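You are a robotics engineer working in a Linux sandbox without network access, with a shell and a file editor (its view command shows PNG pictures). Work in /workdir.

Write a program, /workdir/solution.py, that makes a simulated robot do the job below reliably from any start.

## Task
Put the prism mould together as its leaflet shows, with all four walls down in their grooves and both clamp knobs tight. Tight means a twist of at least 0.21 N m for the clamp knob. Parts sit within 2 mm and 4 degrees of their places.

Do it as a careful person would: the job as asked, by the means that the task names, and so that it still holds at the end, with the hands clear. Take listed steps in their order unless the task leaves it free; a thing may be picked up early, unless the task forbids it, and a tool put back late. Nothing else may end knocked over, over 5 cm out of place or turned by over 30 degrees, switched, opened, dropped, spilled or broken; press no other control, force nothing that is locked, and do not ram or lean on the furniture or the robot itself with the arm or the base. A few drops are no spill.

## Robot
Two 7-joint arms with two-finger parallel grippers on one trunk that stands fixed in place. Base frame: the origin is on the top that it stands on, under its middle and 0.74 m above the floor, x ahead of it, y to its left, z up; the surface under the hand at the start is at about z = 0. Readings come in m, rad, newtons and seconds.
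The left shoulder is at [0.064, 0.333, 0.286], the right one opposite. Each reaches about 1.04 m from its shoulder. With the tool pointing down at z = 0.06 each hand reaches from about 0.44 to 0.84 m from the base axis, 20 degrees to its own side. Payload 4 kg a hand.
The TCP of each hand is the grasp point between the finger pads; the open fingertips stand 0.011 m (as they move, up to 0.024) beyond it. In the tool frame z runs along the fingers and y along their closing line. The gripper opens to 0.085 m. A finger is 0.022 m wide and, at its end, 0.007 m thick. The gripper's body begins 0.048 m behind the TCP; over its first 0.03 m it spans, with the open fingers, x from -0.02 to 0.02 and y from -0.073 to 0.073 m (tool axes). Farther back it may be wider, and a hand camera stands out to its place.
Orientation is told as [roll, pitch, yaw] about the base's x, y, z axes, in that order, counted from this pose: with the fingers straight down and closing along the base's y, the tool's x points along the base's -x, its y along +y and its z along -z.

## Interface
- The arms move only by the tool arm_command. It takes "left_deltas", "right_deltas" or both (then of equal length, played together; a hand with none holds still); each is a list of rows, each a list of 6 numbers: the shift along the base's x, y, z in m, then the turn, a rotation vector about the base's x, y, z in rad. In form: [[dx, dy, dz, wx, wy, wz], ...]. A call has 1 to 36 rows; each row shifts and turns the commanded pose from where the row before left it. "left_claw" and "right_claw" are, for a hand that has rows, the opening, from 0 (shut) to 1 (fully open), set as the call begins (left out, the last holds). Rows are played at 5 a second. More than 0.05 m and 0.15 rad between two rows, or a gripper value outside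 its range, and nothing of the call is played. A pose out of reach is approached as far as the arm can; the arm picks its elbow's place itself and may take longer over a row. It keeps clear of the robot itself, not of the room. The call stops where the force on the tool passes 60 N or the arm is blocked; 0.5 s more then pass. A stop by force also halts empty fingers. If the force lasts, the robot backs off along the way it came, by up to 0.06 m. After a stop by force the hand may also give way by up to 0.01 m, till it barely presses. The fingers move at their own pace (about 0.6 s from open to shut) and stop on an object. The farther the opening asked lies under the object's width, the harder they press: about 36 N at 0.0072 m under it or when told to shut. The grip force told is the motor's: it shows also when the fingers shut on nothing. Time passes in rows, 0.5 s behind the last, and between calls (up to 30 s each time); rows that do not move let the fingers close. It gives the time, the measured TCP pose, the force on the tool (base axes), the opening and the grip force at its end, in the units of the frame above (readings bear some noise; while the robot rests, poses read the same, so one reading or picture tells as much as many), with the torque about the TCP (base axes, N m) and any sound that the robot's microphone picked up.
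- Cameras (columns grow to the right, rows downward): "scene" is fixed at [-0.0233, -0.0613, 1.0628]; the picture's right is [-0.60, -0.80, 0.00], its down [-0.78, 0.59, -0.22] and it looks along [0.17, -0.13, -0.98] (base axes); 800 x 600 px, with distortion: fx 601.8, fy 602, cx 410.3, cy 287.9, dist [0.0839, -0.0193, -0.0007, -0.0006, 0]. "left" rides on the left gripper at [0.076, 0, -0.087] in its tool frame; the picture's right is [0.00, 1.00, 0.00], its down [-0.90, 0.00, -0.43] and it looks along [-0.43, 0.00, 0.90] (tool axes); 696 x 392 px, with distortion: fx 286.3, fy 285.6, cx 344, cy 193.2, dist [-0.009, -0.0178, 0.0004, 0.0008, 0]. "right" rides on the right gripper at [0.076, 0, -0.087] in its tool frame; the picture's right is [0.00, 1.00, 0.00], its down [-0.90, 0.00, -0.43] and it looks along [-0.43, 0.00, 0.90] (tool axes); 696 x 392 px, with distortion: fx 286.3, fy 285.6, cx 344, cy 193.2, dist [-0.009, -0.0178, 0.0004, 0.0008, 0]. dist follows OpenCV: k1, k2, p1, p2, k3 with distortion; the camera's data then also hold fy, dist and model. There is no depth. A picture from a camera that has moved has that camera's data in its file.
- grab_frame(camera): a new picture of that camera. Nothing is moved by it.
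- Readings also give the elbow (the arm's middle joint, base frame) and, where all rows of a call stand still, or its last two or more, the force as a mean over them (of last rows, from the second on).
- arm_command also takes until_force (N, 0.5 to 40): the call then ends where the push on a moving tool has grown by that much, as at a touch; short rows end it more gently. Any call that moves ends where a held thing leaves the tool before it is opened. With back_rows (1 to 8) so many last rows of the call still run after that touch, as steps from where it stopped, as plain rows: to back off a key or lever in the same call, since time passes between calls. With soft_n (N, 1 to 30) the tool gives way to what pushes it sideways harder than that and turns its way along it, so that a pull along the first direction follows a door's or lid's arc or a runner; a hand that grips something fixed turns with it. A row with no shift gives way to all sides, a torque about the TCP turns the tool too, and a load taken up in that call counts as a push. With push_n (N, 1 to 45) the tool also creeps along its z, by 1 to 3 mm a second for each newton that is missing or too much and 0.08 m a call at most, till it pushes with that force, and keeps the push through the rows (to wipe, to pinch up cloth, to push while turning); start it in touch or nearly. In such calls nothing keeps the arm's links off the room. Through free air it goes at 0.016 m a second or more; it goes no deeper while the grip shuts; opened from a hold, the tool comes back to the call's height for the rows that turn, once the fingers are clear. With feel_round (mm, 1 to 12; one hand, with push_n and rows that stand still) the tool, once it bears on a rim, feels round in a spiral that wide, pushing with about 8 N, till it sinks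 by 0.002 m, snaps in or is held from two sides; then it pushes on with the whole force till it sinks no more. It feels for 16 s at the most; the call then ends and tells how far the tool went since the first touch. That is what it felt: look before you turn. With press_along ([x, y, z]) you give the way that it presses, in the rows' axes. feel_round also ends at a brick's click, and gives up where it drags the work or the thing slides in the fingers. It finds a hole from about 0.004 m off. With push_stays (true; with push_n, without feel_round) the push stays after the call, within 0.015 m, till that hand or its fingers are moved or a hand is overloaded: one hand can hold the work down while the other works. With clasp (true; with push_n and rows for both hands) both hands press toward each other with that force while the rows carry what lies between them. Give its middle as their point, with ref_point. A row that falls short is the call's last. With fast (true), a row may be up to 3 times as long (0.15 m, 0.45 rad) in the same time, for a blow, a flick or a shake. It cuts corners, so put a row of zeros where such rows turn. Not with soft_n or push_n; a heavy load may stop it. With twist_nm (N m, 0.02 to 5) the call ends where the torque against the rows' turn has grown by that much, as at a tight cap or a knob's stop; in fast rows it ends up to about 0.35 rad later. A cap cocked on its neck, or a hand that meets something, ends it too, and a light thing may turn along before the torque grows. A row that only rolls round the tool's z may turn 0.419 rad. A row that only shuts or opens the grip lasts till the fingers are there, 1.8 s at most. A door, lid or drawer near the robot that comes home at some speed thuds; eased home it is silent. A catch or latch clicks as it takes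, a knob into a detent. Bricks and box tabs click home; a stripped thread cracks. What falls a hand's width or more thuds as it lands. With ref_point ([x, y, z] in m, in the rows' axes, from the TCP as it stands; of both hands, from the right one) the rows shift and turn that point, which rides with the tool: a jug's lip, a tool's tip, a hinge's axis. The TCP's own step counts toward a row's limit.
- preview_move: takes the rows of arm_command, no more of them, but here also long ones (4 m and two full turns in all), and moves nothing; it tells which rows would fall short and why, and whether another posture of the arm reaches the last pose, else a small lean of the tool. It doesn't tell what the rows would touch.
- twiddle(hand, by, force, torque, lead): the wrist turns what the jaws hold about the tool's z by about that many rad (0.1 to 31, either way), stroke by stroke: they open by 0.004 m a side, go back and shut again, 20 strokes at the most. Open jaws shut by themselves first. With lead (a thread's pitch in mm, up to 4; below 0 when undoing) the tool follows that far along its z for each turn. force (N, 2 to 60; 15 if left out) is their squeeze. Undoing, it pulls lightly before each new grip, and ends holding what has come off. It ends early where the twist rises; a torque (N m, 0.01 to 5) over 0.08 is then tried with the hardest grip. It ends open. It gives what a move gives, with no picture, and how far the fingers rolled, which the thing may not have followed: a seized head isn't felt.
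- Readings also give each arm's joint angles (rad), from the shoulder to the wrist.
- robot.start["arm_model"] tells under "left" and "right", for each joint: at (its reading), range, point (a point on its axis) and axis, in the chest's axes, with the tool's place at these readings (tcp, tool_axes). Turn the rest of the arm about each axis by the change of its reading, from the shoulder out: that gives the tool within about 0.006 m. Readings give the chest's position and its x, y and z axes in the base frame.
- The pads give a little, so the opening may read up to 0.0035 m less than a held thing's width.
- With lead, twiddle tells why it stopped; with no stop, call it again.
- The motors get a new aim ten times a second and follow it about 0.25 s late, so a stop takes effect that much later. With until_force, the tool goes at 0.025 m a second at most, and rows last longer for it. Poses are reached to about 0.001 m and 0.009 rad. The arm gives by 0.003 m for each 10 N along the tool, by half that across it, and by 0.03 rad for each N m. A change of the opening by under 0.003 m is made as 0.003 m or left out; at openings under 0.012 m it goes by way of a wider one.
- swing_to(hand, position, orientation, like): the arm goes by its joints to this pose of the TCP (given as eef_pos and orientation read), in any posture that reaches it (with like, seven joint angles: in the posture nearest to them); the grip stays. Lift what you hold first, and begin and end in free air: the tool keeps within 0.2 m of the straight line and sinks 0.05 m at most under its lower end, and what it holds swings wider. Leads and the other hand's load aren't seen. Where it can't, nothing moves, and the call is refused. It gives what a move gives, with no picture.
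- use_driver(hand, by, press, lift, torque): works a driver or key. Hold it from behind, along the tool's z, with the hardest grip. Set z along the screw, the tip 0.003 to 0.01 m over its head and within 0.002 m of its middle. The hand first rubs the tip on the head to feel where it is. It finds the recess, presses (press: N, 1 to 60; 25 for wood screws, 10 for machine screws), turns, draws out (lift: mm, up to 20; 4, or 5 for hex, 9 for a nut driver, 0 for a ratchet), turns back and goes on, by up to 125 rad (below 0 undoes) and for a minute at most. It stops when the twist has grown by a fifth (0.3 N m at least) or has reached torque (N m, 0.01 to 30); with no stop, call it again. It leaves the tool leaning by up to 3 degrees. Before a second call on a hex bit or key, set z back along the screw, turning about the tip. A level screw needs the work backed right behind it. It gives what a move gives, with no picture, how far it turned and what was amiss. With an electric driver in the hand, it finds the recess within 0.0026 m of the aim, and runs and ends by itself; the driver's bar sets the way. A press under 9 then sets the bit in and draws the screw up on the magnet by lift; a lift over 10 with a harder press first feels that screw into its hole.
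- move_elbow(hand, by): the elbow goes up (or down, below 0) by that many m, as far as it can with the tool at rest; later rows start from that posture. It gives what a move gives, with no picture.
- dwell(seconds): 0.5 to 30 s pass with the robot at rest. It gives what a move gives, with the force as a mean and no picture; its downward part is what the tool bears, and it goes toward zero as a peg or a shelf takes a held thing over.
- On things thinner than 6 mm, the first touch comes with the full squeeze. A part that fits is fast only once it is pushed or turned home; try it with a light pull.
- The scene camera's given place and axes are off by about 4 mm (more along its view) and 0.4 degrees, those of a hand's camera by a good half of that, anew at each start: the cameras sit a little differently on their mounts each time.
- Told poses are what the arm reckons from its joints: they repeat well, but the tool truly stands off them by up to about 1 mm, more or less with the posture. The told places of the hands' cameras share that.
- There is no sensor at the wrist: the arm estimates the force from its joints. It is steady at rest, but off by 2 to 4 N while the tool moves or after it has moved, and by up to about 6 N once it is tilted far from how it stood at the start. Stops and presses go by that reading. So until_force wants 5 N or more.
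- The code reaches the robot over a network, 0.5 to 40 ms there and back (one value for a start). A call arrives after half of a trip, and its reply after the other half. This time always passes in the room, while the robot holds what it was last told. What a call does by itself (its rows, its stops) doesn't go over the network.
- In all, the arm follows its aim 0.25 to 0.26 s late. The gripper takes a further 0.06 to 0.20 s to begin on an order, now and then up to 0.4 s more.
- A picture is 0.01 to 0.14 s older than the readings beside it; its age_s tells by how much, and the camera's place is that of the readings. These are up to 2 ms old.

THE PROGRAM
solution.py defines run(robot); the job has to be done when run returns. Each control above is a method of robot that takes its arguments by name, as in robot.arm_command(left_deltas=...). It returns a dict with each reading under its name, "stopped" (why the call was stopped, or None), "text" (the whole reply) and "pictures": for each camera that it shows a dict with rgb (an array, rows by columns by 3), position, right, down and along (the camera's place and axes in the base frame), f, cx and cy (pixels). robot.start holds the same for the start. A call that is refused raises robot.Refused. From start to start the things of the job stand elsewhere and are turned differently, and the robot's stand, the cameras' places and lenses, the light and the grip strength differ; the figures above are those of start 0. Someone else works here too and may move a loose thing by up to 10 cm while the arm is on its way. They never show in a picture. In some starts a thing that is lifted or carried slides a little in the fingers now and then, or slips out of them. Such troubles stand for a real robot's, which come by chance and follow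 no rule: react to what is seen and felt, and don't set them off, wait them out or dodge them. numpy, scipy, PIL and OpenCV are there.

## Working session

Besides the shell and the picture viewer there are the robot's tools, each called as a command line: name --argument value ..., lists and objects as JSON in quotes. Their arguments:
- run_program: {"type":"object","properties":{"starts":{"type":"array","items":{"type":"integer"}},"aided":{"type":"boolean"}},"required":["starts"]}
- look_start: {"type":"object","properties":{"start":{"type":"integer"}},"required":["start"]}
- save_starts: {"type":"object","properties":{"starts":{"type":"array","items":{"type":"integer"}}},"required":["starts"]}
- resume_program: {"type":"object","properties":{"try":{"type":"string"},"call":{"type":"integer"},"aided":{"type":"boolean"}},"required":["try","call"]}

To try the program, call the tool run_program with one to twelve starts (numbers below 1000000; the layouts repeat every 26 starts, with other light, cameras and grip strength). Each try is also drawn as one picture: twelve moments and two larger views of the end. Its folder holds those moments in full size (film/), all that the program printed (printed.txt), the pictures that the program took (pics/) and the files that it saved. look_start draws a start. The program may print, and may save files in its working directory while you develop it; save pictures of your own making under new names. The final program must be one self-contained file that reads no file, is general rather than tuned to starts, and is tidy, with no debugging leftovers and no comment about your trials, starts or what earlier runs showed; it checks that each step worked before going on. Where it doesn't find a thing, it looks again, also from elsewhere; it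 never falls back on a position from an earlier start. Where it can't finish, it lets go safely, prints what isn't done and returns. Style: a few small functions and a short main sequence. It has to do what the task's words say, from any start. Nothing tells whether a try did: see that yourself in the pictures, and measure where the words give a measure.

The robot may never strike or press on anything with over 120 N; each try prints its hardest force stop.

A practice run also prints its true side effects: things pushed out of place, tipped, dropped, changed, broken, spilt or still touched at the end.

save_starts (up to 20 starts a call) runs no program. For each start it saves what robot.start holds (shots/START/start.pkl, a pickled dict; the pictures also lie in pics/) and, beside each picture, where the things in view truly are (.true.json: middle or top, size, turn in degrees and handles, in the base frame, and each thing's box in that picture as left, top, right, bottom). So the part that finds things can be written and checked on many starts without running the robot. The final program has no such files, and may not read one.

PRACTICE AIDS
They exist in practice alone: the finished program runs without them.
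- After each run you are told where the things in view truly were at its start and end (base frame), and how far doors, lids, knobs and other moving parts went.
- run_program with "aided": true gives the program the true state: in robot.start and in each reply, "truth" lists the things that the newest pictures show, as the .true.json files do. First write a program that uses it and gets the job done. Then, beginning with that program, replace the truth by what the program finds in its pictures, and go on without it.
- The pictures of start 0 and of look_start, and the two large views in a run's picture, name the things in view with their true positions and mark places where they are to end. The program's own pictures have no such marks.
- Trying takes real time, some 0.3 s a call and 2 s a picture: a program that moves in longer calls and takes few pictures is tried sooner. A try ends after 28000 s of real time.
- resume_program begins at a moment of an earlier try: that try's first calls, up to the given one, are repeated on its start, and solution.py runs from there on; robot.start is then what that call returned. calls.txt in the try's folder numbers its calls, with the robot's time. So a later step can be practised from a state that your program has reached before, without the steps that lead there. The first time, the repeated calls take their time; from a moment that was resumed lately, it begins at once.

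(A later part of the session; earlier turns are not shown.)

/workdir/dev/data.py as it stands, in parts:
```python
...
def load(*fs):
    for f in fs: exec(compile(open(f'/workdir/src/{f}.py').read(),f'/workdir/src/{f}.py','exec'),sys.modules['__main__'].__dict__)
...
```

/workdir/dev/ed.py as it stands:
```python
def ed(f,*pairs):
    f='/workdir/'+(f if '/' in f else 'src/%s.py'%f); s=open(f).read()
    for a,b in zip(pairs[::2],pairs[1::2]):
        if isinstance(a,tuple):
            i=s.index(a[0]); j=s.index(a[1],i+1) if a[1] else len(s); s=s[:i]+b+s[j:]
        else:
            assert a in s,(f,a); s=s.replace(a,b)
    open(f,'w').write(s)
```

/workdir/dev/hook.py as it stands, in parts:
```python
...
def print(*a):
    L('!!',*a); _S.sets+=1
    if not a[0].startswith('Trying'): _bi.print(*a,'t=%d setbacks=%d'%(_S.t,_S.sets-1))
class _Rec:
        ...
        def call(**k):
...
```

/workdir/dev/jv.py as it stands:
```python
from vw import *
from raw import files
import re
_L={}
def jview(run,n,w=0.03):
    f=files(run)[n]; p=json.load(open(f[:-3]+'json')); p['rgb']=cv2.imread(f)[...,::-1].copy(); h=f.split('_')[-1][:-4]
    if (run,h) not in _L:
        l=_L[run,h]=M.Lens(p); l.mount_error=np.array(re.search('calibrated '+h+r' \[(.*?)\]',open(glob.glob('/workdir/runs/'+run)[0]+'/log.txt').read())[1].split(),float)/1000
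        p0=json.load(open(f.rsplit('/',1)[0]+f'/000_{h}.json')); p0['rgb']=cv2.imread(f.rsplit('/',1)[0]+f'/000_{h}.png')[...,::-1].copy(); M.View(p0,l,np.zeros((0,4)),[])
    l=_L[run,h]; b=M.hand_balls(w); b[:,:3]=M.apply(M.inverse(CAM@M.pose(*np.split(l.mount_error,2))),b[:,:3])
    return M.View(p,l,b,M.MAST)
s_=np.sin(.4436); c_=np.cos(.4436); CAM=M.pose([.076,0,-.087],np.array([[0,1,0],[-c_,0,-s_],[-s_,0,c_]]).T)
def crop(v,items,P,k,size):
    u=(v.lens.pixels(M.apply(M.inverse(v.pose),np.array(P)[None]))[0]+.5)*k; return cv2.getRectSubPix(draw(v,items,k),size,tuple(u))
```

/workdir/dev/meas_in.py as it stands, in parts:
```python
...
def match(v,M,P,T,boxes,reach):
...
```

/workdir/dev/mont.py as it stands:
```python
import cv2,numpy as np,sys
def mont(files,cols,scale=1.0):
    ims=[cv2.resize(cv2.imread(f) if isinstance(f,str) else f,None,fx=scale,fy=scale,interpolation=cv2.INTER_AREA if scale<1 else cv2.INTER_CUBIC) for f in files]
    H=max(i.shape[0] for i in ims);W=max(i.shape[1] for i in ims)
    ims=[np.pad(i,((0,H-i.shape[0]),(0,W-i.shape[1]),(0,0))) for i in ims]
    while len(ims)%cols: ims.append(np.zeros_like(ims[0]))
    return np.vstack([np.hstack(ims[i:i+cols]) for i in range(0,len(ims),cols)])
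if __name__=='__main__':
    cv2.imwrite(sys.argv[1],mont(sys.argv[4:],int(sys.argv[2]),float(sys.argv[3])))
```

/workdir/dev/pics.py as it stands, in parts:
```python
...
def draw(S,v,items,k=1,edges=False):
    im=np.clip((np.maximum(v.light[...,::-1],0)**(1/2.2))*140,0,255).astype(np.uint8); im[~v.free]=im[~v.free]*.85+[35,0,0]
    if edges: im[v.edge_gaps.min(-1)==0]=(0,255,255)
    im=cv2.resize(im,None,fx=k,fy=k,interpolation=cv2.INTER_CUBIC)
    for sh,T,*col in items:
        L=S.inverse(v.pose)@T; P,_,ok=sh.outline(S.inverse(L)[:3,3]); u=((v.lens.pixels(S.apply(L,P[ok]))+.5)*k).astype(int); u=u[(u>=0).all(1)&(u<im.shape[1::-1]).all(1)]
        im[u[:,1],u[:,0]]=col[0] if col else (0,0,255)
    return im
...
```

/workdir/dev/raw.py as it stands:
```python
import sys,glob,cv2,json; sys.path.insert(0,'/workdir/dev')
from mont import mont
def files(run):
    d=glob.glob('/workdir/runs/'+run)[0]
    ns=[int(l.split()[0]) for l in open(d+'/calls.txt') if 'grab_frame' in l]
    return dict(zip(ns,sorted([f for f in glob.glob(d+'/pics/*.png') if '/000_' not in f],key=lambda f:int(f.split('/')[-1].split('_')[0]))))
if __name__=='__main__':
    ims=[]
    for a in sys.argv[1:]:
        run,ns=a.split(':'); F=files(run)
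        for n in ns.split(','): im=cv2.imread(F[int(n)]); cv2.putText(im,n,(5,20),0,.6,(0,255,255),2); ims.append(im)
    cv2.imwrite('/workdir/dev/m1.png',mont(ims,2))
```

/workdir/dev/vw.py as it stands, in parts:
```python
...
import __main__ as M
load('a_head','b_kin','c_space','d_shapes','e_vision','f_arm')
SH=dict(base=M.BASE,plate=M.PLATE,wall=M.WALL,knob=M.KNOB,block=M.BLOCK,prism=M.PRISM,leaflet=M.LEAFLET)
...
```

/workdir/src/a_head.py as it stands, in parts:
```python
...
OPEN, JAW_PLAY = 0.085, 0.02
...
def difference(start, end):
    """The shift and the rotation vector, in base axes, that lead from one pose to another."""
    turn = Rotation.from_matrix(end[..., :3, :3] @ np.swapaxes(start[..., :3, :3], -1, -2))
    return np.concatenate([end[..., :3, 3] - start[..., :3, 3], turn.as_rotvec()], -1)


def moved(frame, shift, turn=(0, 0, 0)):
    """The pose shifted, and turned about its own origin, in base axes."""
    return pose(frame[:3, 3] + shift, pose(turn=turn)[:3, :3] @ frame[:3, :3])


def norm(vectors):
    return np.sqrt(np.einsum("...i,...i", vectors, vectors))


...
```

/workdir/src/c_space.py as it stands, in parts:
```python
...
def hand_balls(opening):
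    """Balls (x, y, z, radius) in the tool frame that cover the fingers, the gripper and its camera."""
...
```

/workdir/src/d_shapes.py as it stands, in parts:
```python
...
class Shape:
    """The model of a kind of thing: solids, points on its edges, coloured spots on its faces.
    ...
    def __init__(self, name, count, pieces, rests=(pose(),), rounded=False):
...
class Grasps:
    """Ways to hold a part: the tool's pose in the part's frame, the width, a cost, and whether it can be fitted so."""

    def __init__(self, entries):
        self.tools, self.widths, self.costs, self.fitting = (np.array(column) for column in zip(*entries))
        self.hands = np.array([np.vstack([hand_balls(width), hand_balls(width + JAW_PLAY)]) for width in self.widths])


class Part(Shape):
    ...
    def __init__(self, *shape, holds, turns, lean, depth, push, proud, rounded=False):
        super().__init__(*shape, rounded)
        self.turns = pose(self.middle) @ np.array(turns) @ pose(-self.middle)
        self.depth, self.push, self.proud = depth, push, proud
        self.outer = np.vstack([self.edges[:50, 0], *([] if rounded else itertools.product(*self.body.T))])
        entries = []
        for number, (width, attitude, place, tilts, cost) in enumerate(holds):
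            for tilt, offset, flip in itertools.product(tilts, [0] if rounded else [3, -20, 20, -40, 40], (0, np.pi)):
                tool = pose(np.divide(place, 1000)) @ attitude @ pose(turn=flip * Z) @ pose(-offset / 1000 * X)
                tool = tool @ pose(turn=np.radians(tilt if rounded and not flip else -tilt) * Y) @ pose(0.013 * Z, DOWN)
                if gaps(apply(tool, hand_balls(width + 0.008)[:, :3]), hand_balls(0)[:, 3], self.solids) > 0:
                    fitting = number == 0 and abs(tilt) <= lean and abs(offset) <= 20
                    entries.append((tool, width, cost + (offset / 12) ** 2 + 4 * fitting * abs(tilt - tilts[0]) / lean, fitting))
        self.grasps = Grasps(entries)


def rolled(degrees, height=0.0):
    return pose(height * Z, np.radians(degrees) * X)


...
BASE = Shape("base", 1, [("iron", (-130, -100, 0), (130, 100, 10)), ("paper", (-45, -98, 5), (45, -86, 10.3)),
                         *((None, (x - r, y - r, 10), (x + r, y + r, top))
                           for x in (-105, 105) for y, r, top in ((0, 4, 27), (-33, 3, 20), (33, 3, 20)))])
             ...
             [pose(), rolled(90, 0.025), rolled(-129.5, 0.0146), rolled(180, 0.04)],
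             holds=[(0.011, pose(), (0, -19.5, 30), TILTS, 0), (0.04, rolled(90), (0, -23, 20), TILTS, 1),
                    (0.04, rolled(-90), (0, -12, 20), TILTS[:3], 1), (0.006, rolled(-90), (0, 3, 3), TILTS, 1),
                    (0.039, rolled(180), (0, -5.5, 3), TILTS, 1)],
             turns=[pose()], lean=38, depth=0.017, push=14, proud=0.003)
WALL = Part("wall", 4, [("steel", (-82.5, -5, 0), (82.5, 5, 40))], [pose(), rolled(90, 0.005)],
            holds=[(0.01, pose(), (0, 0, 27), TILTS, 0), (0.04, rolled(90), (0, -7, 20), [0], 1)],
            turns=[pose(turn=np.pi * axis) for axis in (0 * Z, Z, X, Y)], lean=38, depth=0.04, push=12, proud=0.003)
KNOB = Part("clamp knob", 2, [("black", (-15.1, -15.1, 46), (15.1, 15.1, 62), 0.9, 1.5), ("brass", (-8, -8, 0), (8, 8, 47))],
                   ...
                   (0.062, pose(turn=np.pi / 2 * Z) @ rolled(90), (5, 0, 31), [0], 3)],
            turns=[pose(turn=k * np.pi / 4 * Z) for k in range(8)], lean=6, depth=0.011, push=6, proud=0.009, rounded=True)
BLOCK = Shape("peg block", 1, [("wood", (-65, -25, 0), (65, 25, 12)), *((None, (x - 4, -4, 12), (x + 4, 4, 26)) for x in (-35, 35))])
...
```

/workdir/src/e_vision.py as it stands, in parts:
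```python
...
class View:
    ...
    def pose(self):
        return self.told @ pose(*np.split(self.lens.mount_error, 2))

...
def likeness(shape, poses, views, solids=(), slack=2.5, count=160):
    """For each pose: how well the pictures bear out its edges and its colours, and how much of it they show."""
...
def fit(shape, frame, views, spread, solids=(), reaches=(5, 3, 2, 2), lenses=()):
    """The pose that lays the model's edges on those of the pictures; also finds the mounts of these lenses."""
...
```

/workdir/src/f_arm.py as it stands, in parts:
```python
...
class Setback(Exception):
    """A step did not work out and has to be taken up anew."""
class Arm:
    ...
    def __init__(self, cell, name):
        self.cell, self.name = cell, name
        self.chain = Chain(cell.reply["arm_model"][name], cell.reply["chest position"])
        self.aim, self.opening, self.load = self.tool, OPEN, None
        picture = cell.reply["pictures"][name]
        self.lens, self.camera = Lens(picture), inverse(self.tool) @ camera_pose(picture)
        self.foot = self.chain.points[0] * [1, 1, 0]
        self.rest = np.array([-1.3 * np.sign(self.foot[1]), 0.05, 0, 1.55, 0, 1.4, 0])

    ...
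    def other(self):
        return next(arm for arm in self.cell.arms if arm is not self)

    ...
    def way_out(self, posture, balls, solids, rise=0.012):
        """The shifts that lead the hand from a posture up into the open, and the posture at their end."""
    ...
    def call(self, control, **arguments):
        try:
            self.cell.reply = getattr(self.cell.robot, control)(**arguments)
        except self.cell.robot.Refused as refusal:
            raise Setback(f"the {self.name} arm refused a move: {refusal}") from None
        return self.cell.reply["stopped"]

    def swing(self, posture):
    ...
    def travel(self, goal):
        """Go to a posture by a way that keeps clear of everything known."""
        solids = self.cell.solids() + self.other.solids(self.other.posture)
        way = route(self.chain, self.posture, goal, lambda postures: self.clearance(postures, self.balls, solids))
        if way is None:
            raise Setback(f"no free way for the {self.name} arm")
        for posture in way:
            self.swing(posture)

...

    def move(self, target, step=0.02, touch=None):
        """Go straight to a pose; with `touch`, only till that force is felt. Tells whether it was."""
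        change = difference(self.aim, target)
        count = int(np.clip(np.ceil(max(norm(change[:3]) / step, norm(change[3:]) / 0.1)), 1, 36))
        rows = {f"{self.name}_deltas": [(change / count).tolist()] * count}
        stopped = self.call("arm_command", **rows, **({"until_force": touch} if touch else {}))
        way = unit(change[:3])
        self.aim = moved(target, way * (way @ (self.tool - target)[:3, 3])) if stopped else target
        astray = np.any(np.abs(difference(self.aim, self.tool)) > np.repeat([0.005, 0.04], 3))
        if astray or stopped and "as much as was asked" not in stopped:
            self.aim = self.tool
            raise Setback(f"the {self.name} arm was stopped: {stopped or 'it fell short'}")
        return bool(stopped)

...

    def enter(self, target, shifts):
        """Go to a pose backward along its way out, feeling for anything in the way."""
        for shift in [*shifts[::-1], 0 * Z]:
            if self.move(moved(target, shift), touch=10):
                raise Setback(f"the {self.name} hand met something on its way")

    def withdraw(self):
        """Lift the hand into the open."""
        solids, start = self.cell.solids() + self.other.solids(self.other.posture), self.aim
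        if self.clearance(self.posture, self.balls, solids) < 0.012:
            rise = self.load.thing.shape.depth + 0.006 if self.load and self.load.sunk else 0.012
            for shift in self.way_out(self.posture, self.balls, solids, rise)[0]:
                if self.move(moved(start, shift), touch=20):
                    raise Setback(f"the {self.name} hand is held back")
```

View /workdir/dev/m1.png

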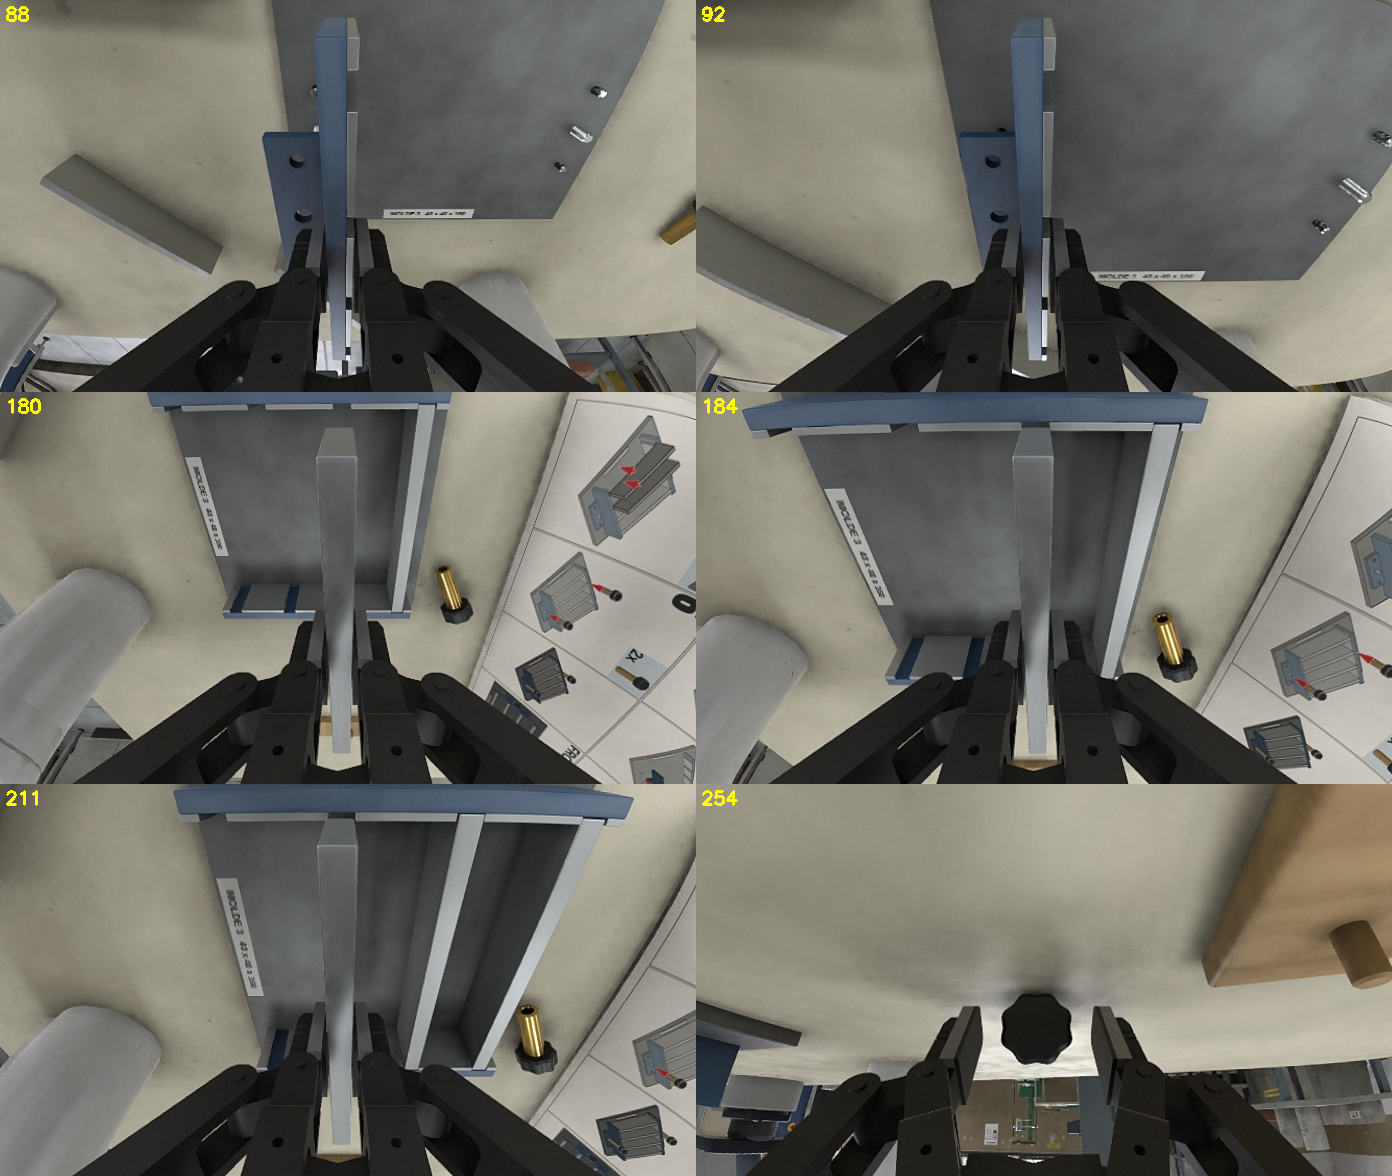

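```bash
cd /workdir/dev && cat > t18.py <<'E'
from jv import *
load('g_cell')
def cases(run,kind,name):
    out=[]
    for l in open(f'/workdir/runs/{run}/log.txt'):
        m=re.match(r'\s*(\d+)\s+\d+\s+'+kind+r'.*'+name+r' at \[(.*?)\] yaw (\S+) tilt \S+ \| err \[(.*?)\] yaw (\S+) tilt (\S+)',l)
        if m and float(m[6])<2:
            c=(np.array(m[2].split(),float)-np.array(m[4].split(),float))/1000
            out.append((run,int(m[1]),pose(c,np.radians(float(m[3]))*Z)@pose(-.02*Z)))
    return out
if __name__=='__main__':
  for kind,w in (('inspect',.01),('confirm',.03)):
    C=[c for r in('018_start20','018_start23','018_start2') for c in cases(r,kind,'wall')[:12]]
    V=[jview(r,n,w) for r,n,T in C]
    for hw,hl in[(5,82.5),(4.85,82.5),(4.8,82.3),(4.75,82.3),(4.7,82.2)]:
        W=Shape('w',4,[("steel",(-hl,-hw,0),(hl,hw,40))]); o=[]
        for v,(r,n,T) in zip(V,C):
            F=fit(W,T,[v],np.array([.003,.003,.003,.01,.01,.02])); d=difference(T,F); o.append([*(T[:3,:3].T@d[:3])*1000,*(T[:3,:3].T@d[3:])*1000,likeness(W,F[None],[v],(),1.5,None)[0][0]])
        o=np.array(o); print(kind,hw,hl,np.median(o,0).round(2),o.std(0).round(2),[np.median(o[[c[0]==r for c in C],2]).round(1).item() for r in('018_start20','018_start23','018_start2')])
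E
OMP_NUM_THREADS=1 python3 t18.py
```

```text
inspect 5 82.5 [-0.02  0.01 -0.4  -0.05  0.08 -0.79  0.67] [0.41 0.5  1.12 2.43 3.98 1.57 0.04] [-2.1, -0.1, -0.4]
inspect 4.85 82.5 [-0.22  0.09  0.51 -0.59 -0.83 -0.48  0.69] [0.45 0.48 0.7  2.61 4.91 2.   0.04] [0.2, 0.6, 0.5]
inspect 4.8 82.3 [-0.46  0.1   0.95 -0.62  0.26 -0.54  0.68] [0.68 0.48 0.73 2.7  6.02 2.03 0.04] [1.0, 1.0, 0.8]
inspect 4.75 82.3 [-0.55  0.06  1.59 -0.22 -0.14 -0.24  0.67] [0.77 0.48 0.88 2.77 6.56 2.07 0.04] [1.8, 1.0, 1.9]
inspect 4.7 82.2 [-0.78  0.1   2.23 -0.49  1.04 -0.12  0.67] [1.01 0.47 1.06 3.04 6.74 2.   0.05] [2.8, 1.2, 2.6]
confirm 5 82.5 [ 0.24  0.23 -0.76  0.57 -2.18  0.19  0.68] [1.08 0.62 0.94 1.85 4.36 1.52 0.07] [-0.8, -0.5, -1.5]
confirm 4.85 82.5 [ 0.02  0.27 -0.31 -0.16 -0.35  0.62  0.68] [0.61 0.62 0.74 2.09 1.96 1.35 0.07] [-0.5, -0.1, -1.0]
confirm 4.8 82.3 [-0.06  0.27  0.1  -0.05  0.    0.55  0.69] [0.52 0.62 0.64 2.07 2.26 1.51 0.07] [-0.2, 0.3, -0.4]
confirm 4.75 82.3 [-0.07  0.25  0.19  0.03  0.46  0.57  0.68] [0.47 0.62 0.58 1.91 3.15 1.59 0.08] [-0.1, 0.5, -0.2]
confirm 4.7 82.2 [-0.19  0.23  0.45  0.    1.19  0.61  0.68] [0.61 0.62 0.58 1.77 4.45 1.7  0.07] [0.1, 0.8, 0.3]
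```

```bash
cd /workdir && for r in 018_start2 018_start23; do echo $r; grep -E "calibrated| base \[|!!|inserted" runs/$r/log.txt | sed 's/  */ /g;s/\[ /[/g' | cut -c1-150 | head -44; done
```

```text
018_start2
 59 105 calibrated left [-1.16 0.97 2.74 -3.4 0.62 0.43] base at [305.8 -119.8 5.2] yaw -89.9 tilt 0.0 | err [0.8 0.2 -8.8] yaw -90.0 tilt 0
 70 129 calibrated right [0.82 2.57 2.68 -1.62 -1.79 -1.36] base at [306. -119.6 5.2] yaw -90.2 tilt 0.0 | err [1. 0.4 -8.8] yaw -90.0 tilt 0
 93 186 base [306.5 -120.26 -0.1 ] [0.01 0.03] -90.31
 95 189 !! Trying again: the end plate did not go in.
105 202 base [306.64 -119.87 -0.12] [0.2 -0.17] -90.60
107 205 !! Trying again: the end plate did not go in.
117 218 base [306.32 -120.06 -0.13] [0.2 -0.07] -90.53
119 221 !! Trying again: the end plate did not go in.
152 279 base [305.76 -120.13 -0.07] [0.71 0.01] -90.26
154 283 inserted [-0.18 -0.06 0.69 1.04 -1.91 2.85] [0.5 2.4 -7.2]
180 324 base [306.43 -119.77 0.15] [-0.1 -0.06] -90.32
182 326 !! Trying again: the end plate did not go in.
192 339 base [306.19 -119.76 0.32] [-0.08 -0.15] -90.32
194 344 inserted [-0.32 -0.76 -0.02 -4.23 2.21 2.8 ] [0.4 3.5 -8. ]
219 382 base [306. -119.41 -0.08] [0.14 0.03] -90.20
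221 388 inserted [-0.39 -0.34 0.72 1.78 -3.05 -2.37] [-1.7 2.2 -3.3]
246 424 base [305.92 -119.7 0.11] [0.37 -0.13] -90.17
248 431 inserted [0.65 0.17 -3.51 3.44 -1.96 -3.41] [-2.9 0.3 -0.8]
252 438 !! Trying again: the wall does not sit in its place.
265 459 !! Trying again: the right arm was stopped: stopped in row 2 (right hand): the force on the tool changed by as much as was asked; the commande
275 472 base [304.26 -122.4 0.19] [0.12 -0.12] -90.77
277 478 inserted [-0.35 -0.02 -4.08 -14.04 0.59 1.78] [0.2 -0.8 -1.4]
281 485 !! Trying again: the wall does not sit in its place.
290 500 !! Trying again: the wall lies otherwise than was thought.
304 525 !! Trying again: the right arm was stopped: stopped in row 2 (right hand): the force on the tool changed by as much as was asked; the commande
315 540 base [303.34 -122.66 -0.06] [-0. 0.02] -91.04
317 543 !! Trying again: the wall did not go in.
327 558 base [300.78 -122.57 0.04] [-0.07 -0.01] -90.42
329 560 !! Trying again: the wall did not go in.
339 574 base [300.24 -122.88 0.01] [0.06 -0.01] -91.26
341 577 !! Trying again: the wall did not go in.
377 646 base [300.06 -123.62 0.04] [0.03 -0.02] -91.32
379 649 !! Trying again: the wall did not go in.
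389 663 base [300.24 -122.62 -0.06] [-0.04 0.03] -91.30
389 663 !! Trying again: the wall has shifted.
399 676 base [299.88 -122.34 -0.03] [-0.02 0.02] -91.34
401 679 !! Trying again: the wall did not go in.
411 693 base [300.01 -123.49 -0.02] [-0.01 0.02] -91.26
413 695 !! Trying again: the wall did not go in.
426 723 !! Not done: wall 2, wall 3, wall 4, the left knob, the right knob.
018_start23
 53 111 calibrated left [0.49 0.64 -2.35 3.35 -1.53 -0.59] base at [304.8 -219.3 5.2] yaw -90.1 tilt 0.0 | err [-0.2 0.7 -8.8] yaw -90.0 tilt 0
 65 135 calibrated right [-0.72 -0.14 0.26 -1.41 -3.07 -1.09] base at [305.1 -219.7 5.2] yaw -90.0 tilt 0.0 | err [0.1 0.3 -8.8] yaw -90.0 tilt 0
 86 185 base [304.99 -219.82 0.37] [0. -0.23] -90.05
 88 189 inserted [-0.24 0.24 0.21 -2.18 0.48 -3.15] [0. 0.7 -3.7]
102 216 !! Trying again: the end plate is not where it was.
130 275 !! Trying again: the end plate slipped out.
161 329 base [305.68 -219.32 0.08] [0.01 -0.05] -90.19
163 334 inserted [-0.62 -0.3 -0.11 -2.7 -0.32 1.31] [1.6 -0.8 -3.6]
188 370 base [304.66 -219.32 -0.14] [0.5 0.05] -90.15
190 377 inserted [0.42 -0.43 0.2 -2.27 -0.4 -0.38] [0.1 -0.1 -1.3]
206 402 !! Trying again: the right arm was stopped: stopped in row 5 (right hand): the held thing left the tool; the commanded pose is now the measure
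226 431 !! Trying again: the right arm was stopped: stopped (right hand): the held thing left the tool; the commanded pose is now the measured one.
254 477 base [304.54 -219.77 -0.03] [-0.42 -0.21] -90.39
256 483 inserted [0.1 -0.39 -2.96 0.78 2.36 -0.75] [-0.7 -1. 4.4]
280 519 base [304.93 -220. -0.02] [-0.09 -0.05] -90.31
282 526 inserted [-0.04 -0.29 -0.1 0.34 3.3 -1.84] [1.1 -0.5 -1.1]
306 563 base [305.01 -220.59 -0.09] [-0.01 0.06] -90.52
308 570 inserted [0.04 -0.02 0.07 1.03 -1.68 5.08] [-1.6 1.1 -1.4]
357 668 base [304.3 -219.66 0.01] [0.07 -0. ] -90.15
359 671 inserted [-0.47 -0.05 4.51 1.39 -1.36 1.06] [-0.1 0.1 1.6]
376 695 !! Trying again: the clamp knob did not get tight.
393 722 !! Trying again: the clamp knob did not get tight.
409 744 !! Trying again: the clamp knob did not get tight.
425 766 !! Trying again: the clamp knob did not get tight.
441 788 !! Trying again: the clamp knob did not get tight.
457 810 !! Trying again: the clamp knob did not get tight.
473 832 !! Trying again: the clamp knob did not get tight.
489 854 !! Trying again: the clamp knob did not get tight.
505 877 !! Trying again: the clamp knob did not get tight.
521 899 !! Trying again: the clamp knob did not get tight.
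537 921 !! Trying again: the clamp knob did not get tight.
553 943 !! Trying again: the clamp knob did not get tight.
569 965 !! Trying again: the clamp knob did not get tight.
570 968 !! Not done: the left knob, the right knob.
```

```bash
cd /workdir && dev/lg 018_start2 80 108; cd dev; cat > t19.py <<'E'
from jv import *
from mont import mont
load('g_cell')
r='018_start2'; print(list(files(r))[:40])
T=pose([.305,-.12,0],-np.pi/2*Z)
ims=[draw(jview(r,n,.011),[(BASE,T)],1) for n in(64,67,89,93)]
cv2.imwrite('m1.png',mont(ims,2))
E
OMP_NUM_THREADS=1 python3 t19.py
```

```text
 80 165 confirm 0.71 end plate at [175.7 -572.7 20. ] yaw 102.7 tilt 0.0 | err [-0.3 -0.7 0. ] yaw -167.0 tilt 0
 83 172 width 0.0108 41.4
 85 172 inspect [0.32 0.28 -0.12 -0.77 -0.42 -0.7 ] 0.0108 end plate at [175.7 -572.4 106.4] yaw 102.7 tilt 0.1 | err [-0.3 -0.4 -0.6] yaw -167.0 tilt 0
 89 181 inspect [-0.24 -0.13 -0.15 0.26 -0.02 1.39] 0.0108 end plate at [306.6 -20. 130. ] yaw -0.4 tilt 0.2 | err [0.6 -0. -0. ] yaw 90.0 tilt 0
 93 186 inspect [0.05 0.15 -0.13 -0.33 -0.99 -1.32] 0.0108 end plate at [306. -19.9 55.1] yaw -0.4 tilt 0.2 | err [1. 0.1 0.1] yaw 90.0 tilt 0
 93 186 base [306.5 -120.26 -0.1 ] [0.01 0.03] -90.31
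 95 189 touch [0.07 -0.02 21.25 5.61 1.58 -3.61] [-0.5 1.9 -7.1]
 95 189 !! Trying again: the end plate did not go in.
 98 194 inspect [0.05 -0.21 -0.19 -0.15 -0.91 1.47] 0.0108 end plate at [307. -21.6 145.1] yaw -0.6 tilt 0.4 | err [1. 0.4 0.1] yaw 90.0 tilt 0
101 197 inspect [0.03 -0.02 -0.1 -0.18 -0.07 0.25] 0.0108 end plate at [307.5 -20.4 130.2] yaw -0.2 tilt 0.1 | err [0.5 0.6 0.2] yaw 90.0 tilt 0
105 202 inspect [-0.09 0.21 0.03 -0.65 -0.22 -1.96] 0.0108 end plate at [307.6 -20.5 55. ] yaw -0.0 tilt 0.1 | err [0.6 0.5 1. ] yaw 90.0 tilt 0
105 202 base [306.64 -119.87 -0.12] [0.2 -0.17] -90.60
107 205 touch [-0.01 -0.2 21.62 4.78 5.17 3.53] [-0.8 1.1 -6.7]
107 205 !! Trying again: the end plate did not go in.
[8, 13, 18, 26, 31, 36, 42, 48, 53, 56, 59, 64, 67, 70, 76, 80, 85, 89, 93, 98, 101, 105, 110, 113, 117, 122, 125, 136, 140, 145, 148, 152, 158, 163, 167, 172, 176, 180, 185, 188]
```

View /workdir/dev/m1.png

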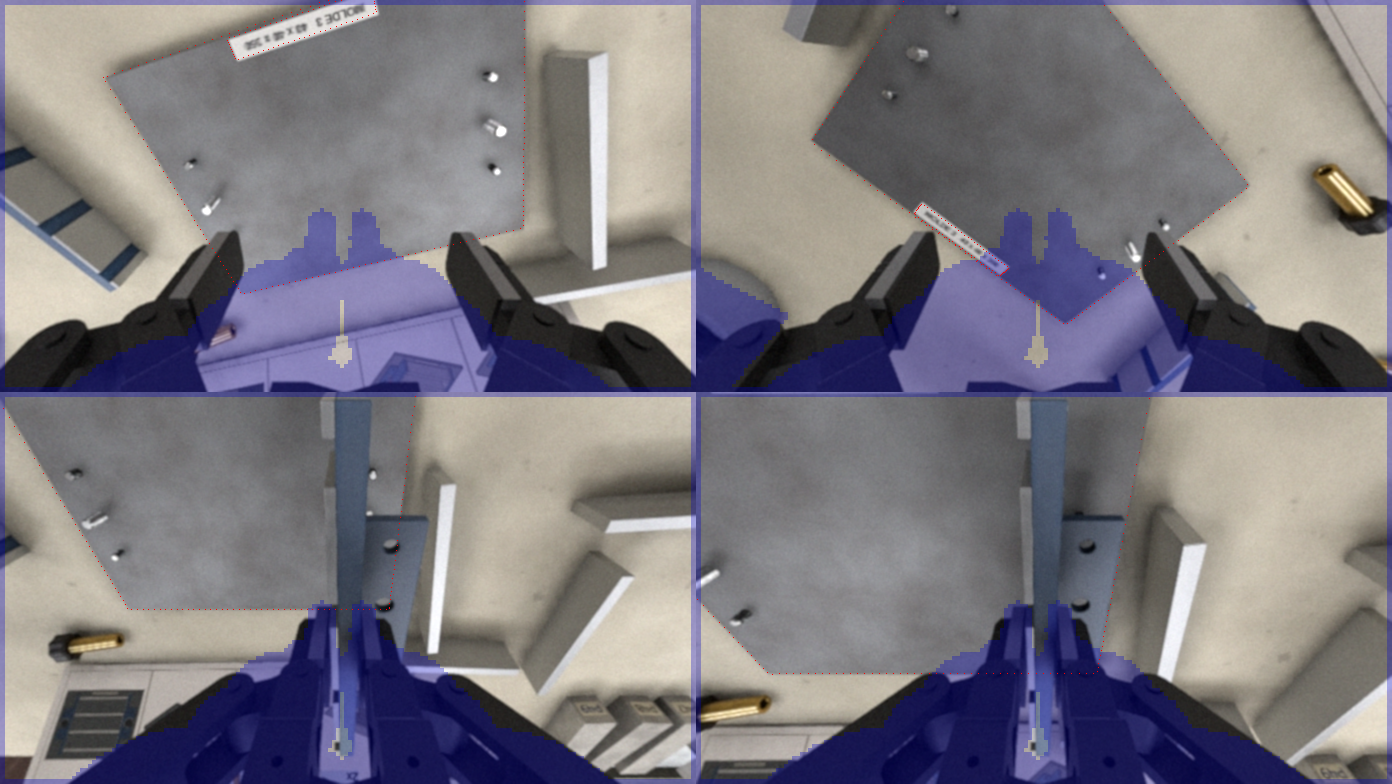

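```bash
cd /workdir && cat runs/018_start9/log.txt | cut -c1-600; dev/lg 018_start23 339 378 | cut -c1-190; sed -n 93,97p runs/018_start2/calls.txt | cut -c1-200
cat > solution.py <<'E'
import numpy as np
def show(r):
    print([l for l in r['text'].split('\n') if not l.startswith(('left_','chest','right_joint','right_elbow'))], [(t['centre'],t['yaw'],t['tilt']) for t in r.get('truth',[]) if 'plate' in t['name'] or 'base' in t['name']])
def run(robot):
    show(robot.start)
    show(robot.arm_command(right_deltas=[[0]*6]*5,push_n=12,feel_round=3,press_along=[0,0,-1]))
    show(robot.arm_command(right_deltas=[[0]*6]*1))
    show(robot.arm_command(right_deltas=[[0,0,-.002,0,0,0]]*10,until_force=14))
    show(robot.arm_command(right_deltas=[[0]*6]*1,right_claw=.35))
    show(robot.arm_command(right_deltas=[[0]*6]*1,right_claw=.01))
E
```

```text
  1     2    arm_command ['left hand out of reach, approached as far as the arm can: row 3 (row 3: joint 6 at its end (1 is at the shoulder); short by 0.012 m and 0.0 rad)', "left joints allow a turn about the tool's z of: [0.524, -5.411]"]
  1     2 !! Stopping: the left arm was stopped: it fell short.
  1     2 !! Not done: the left end plate, the right end plate, wall 1, wall 2, wall 3, wall 4, the left knob, the right knob.
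  1     2 cpu 0.715233534
339 637 confirm 0.67 clamp knob at [338. -801.4 28.5] yaw 23.6 tilt 0.5 | err [1. 0.6 -2.5] yaw 10.0 tilt 0
343 643 confirm 0.66 clamp knob at [338.3 -801.3 28.4] yaw 25.8 tilt 0.8 | err [1.3 0.7 -2.6] yaw 10.0 tilt 0
346 651 width 0.0295 27.0
348 652 inspect [-1.79 0.34 3.2 3.72 57.37 1.54] 0.0295 clamp knob at [340.7 -798.6 117. ] yaw 32.7 tilt 3.0 | err [3.7 3.4 -6. ] yaw 10.0 tilt 0
352 661 inspect [0.33 -0.29 3.53 -0.96 -40.53 -0.18] 0.0295 clamp knob at [332. -98.5 137.2] yaw -90.6 tilt 2.2 | err [0. -3.5 -6.8] yaw -113.0 tilt 3
357 668 inspect [-0.05 -0.12 -0. 0.05 0.03 -0.01] 0.0295 clamp knob at [305.5 -115.5 65.8] yaw -90.5 tilt 0.2 | err [-0.5 -3.5 -7.2] yaw -113.0 tilt 1
357 668 base [304.3 -219.66 0.01] [0.07 -0. ] -90.15
359 671 touch [-0.47 -0.05 8.51 1.39 -1.36 1.06] [-0.1 0.1 1.6]
359 671 inserted [-0.47 -0.05 4.51 1.39 -1.36 1.06] [-0.1 0.1 1.6]
359 671 let go [304.58 -114.66 16. ] [-0.47 -0.05 4.51 1.39 -1.36 1.06]
362 676 twiddle 0.0 the jaws are shut, and hold nothing [304.4 -114.3 95. ] [0.005, -0.016, -1.569]
364 679 twiddle 0.0 the jaws are shut, and hold nothing [304.4 -114.3 95. ] [0.005, -0.016, -1.569]
366 682 twiddle 0.0 the jaws are shut, and hold nothing [304.4 -114.3 95. ] [0.005, -0.016, -1.569]
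368 684 twiddle 0.0 the jaws are shut, and hold nothing [304.9 -114.9 94.9] [0.005, -0.016, -1.569]
370 687 twiddle 0.0 the jaws are shut, and hold nothing [304.9 -114.9 94.9] [0.005, -0.016, -1.569]
372 690 twiddle 0.0 the jaws are shut, and hold nothing [303.8 -114.5 94.9] [0.005, -0.016, -1.569]
374 692 twiddle 0.0 the jaws are shut, and hold nothing [304.8 -115. 95. ] [0.005, -0.016, -1.569]
376 695 twiddle 0.0 the jaws are shut, and hold nothing [304.2 -113.7 95. ] [0.005, -0.016, -1.569]
376 695 !! Trying again: the clamp knob did not get tight.
93 186.2 s grab_frame
94 187.2 s arm_command
95 189.0 s arm_command
96 193.5 s arm_command
97 194.5 s dwell
```

resume_program --try "018_start2" --call 107 --aided true

```text
start 2: the program ran to its end; ended at 212 s after 5 calls; force stops 0; side effects: pm end1 is still touched; picture: runs/019_start2/film.png
truly, at the start (base frame, m): grooved end plate middle [0.262, -0.353, 0.02], turned -77.0 degrees; grooved end plate middle [0.176, -0.572, 0.02], turned -167.0 degrees; mould wall middle [0.295, 0.229, 0.02], turned -86.0 degrees; mould wall middle [0.353, 0.041, 0.02], turned -173.0 degrees; mould wall middle [0.425, 0.187, 0.02], turned -180.0 degrees; mould wall middle [0.461, 0.064, 0.02], turned -93.0 degrees; clamp knob middle [0.402, -0.56, 0.012], turned 34.0 degrees; clamp knob middle [0.454, -0.313, 0.012], turned 23.0 degrees; prism mould leaflet middle [0.591, -0.16, 0.133], turned -89.0 degrees; knob peg block middle [0.312, -0.519, 0.013], turned -114.0 degrees; mortar prism middle [0.65, 0.296, 0.02], turned -85.0 degrees; mortar prism middle [0.65, 0.358, 0.02], turned -92.0 degrees; prism mould base middle [0.305, -0.12, 0.014], turned -90.0 degrees
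truly, at the end (base frame, m): grooved end plate middle [0.262, -0.353, 0.02], turned -77.0 degrees; grooved end plate middle [0.305, -0.021, 0.03], turned 90.0 degrees; mould wall middle [0.295, 0.229, 0.02], turned -86.0 degrees; mould wall middle [0.353, 0.041, 0.02], turned -173.0 degrees; mould wall middle [0.425, 0.187, 0.02], turned -180.0 degrees; mould wall middle [0.461, 0.064, 0.02], turned -93.0 degrees; clamp knob middle [0.402, -0.56, 0.012], turned 34.0 degrees; clamp knob middle [0.454, -0.313, 0.012], turned 23.0 degrees; prism mould base middle [0.305, -0.12, 0.014], turned -90.0 degrees; prism mould leaflet middle [0.591, -0.16, 0.133], turned -89.0 degrees
13, -0.002]', 'right_contact_force: [-0.7, 1.8, -7.2]', 'right_mean force: [-1.99, 1.27, -1.83]', 'right_wrist_torque: [-0.26, 0.04, -0.07]', 'right_width: 0.0108', 'right_grip_force: 41.5', "right joints allow a turn about the tool's z of: [5.585, -2.094]", 'the right tool went since the first touch: [-0.0012, -0.0002, -0.0094]', 'stopped in row 5 (right hand): it sank and bears again, or is held from two sides; the commanded pose is now the measured one'] [([0.262, -0.353, 0.02], -77.0, 0), ([0.305, -0.021, 0.03], 90.0, 0), ([0.305, -0.12, 0.014], -90.0, 0)]
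['time: 209.0', 'right_eef_pos: [0.2999, -0.0347, 0.0528]', 'right_orientation: [0.004, -0.213, -0.002]', 'right_contact_force: [-0.7, 1.4, -7.6]', 'right_mean force: [-0.75, 1.58, -7.3]', 'right_wrist_torque: [-0.26, 0.06, -0.04]', 'right_width: 0.0108', 'right_grip_force: 42.1', "right joints allow a turn about the tool's z of: [5.585, -2.094]"] [([0.262, -0.353, 0.02], -77.0, 0), ([0.305, -0.021, 0.03], 90.0, 0), ([0.305, -0.12, 0.014], -90.0, 0)]
['time: 210.3', 'right_eef_pos: [0.3, -0.0347, 0.0528]', 'right_orientation: [0.004, -0.213, -0.002]', 'right_contact_force: [-0.8, 0.8, -7.3]', 'right_wrist_torque: [-0.24, 0.0, -0.1]', 'right_width: 0.0108', 'right_grip_force: 41.7', "right joints allow a turn about the tool's z of: [5.585, -2.094]", "stopped in row 4 (right hand): the force on the tool changed by as much as was asked; the commanded pose now lies on the row's line, as far along as the tool got"] [([0.262, -0.353, 0.02], -77.0, 0), ([0.305, -0.021, 0.03], 90.0, 0), ([0.305, -0.12, 0.014], -90.0, 0)]
['time: 211.2', 'right_eef_pos: [0.3, -0.0346, 0.0529]', 'right_orientation: [0.004, -0.213, 0.0]', 'right_contact_force: [-1.4, 1.1, -0.9]', 'right_mean force: [-1.25, 1.02, -2.19]', 'right_wrist_torque: [-0.18, -0.04, -0.13]', 'right_width: 0.0296', 'right_grip_force: 0.0', "right joints allow a turn about the tool's z of: [5.585, -2.094]"] [([0.262, -0.353, 0.02], -77.0, 0), ([0.305, -0.021, 0.03], 90.0, 0), ([0.305, -0.12, 0.014], -90.0, 0)]
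['time: 212.1', 'right_eef_pos: [0.2999, -0.0347, 0.0528]', 'right_orientation: [0.004, -0.213, 0.0]', 'right_contact_force: [-2.0, 1.0, -1.0]', 'right_mean force: [-1.42, 1.08, -0.71]', 'right_wrist_torque: [-0.18, -0.37, -0.18]', 'right_width: 0.0108', 'right_grip_force: 41.6', "right joints allow a turn about the tool's z of: [5.585, -2.094]"] [([0.262, -0.353, 0.02], -77.0, 0), ([0.305, -0.021, 0.03], 90.0, 0), ([0.305, -0.12, 0.014], -90.0, 0)]
```

```bash
cd /workdir/dev
python3 - <<'E'
from ed import ed
ed('d_shapes','(-82.5, -5, 0), (82.5, 5, 40)','(-82.5, -4.85, 0), (82.5, 4.85, 40)','(0, -19.5, 30)','(0, -19.5, 32.5)',
'''    def __init__(self, entries):
        self.tools, self.widths, self.costs, self.fitting = (np.array(column) for column in zip(*entries))
        self.hands = np.array([np.vstack([hand_balls(width), hand_balls(width + JAW_PLAY)]) for width in self.widths])
''','''    def __init__(self, entries, leeway=0.0):
        self.tools, self.widths, self.costs, self.fitting = (np.array(column) for column in zip(*entries))
        self.hands = np.array([np.vstack([hand_balls(width), hand_balls(width + JAW_PLAY)]) for width in self.widths])
        self.hands[..., 3] -= leeway
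''',
'''        self.grasps = Grasps(entries)
''','''        self.grasps = Grasps(entries)

    def nearest(self, frame, like):
        """Of the poses that show the part the same as this one, the nearest to another."""
        return frame @ self.turns[norm(difference(frame @ self.turns, like)).argmin()]
''','push=12, proud=0.003','push=12, proud=0.005','push=14, proud=0.003','push=14, proud=0.0035','proud=0.009,','proud=0.0095,')
ed('f_arm',
('    def move(self','    def enter('),'''    def play(self, rows, **options):
        return self.call("arm_command", **{f"{self.name}_deltas": np.asarray(rows, float).tolist()}, **options)

    def move(self, target, step=0.02, touch=None):
        """Go straight to a pose; with `touch`, only till that force is felt. Tells whether it was."""
        start, change = self.aim, difference(self.aim, target)
        count = int(np.clip(np.ceil(max(norm(change[:3]) / step, norm(change[3:]) / 0.1)), 1, 36))
        stopped = self.play([change / count] * count, **({"until_force": touch} if touch else {}))
        if "as much as was asked" in stopped:
            share = change[:3] @ (self.tool - start)[:3, 3] / (change[:3] @ change[:3] + 1e-9)
            self.aim = moved(start, share * change[:3], np.clip(share, 0, 1) * change[3:])
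            return True
        self.aim = self.tool if stopped else target
        if stopped or np.any(np.abs(difference(self.aim, self.tool)) > np.repeat([0.005, 0.04], 3)):
            raise Setback(f"the {self.name} arm was stopped: {stopped or 'it fell short'}")
        return False

    def feel_round(self):
        """Find the hole beside which the load bears."""
        self.play(np.zeros((5, 6)), push_n=10, feel_round=3, press_along=[0, 0, -1])
        self.aim = self.tool

    def grip(self, opening):
        self.opening = float(np.clip(opening, 0, OPEN))
        self.play(np.zeros((1, 6)), **{f"{self.name}_claw": self.opening / OPEN})

''',
'''        return self.cell.reply["stopped"]
''','''        return self.cell.reply["stopped"] or ""
''',
'''known."""
        solids = self.cell.solids() + self.other.solids(self.other.posture)
''','''known."""
        self.withdraw()
        solids = self.cell.solids() + self.other.solids(self.other.posture)
''',
('    def withdraw(',None),'''    def withdraw(self):
        """Lift the hand into the open, if it has entered among the things."""
        if self.entered:
            solids, start = self.cell.solids() + self.other.solids(self.other.posture), self.tool
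            rise = self.load.thing.shape.depth + 0.006 if self.load and self.load.sunk else 0.012
            for shift in self.way_out(self.posture, self.balls, solids, rise)[0]:
                if self.move(moved(start, shift), touch=20):
                    raise Setback(f"the {self.name} hand is held back")
            self.entered = False
''',
'''in the way."""
        for shift''','''in the way."""
        self.entered = True
        for shift''',
'self.aim, self.opening, self.load = self.tool, OPEN, None','self.aim, self.opening, self.load, self.entered = self.tool, OPEN, None, False')
E
cd ..; grep -n "withdraw" src/*.py
```

```text
src/f_arm.py:98:        self.withdraw()
src/f_arm.py:143:    def withdraw(self):
src/i_work.py:47:    arm.withdraw()
src/i_work.py:143:    arm.withdraw()
src/i_work.py:158:            arm.withdraw()
src/i_work.py:193:            arm.withdraw()
```

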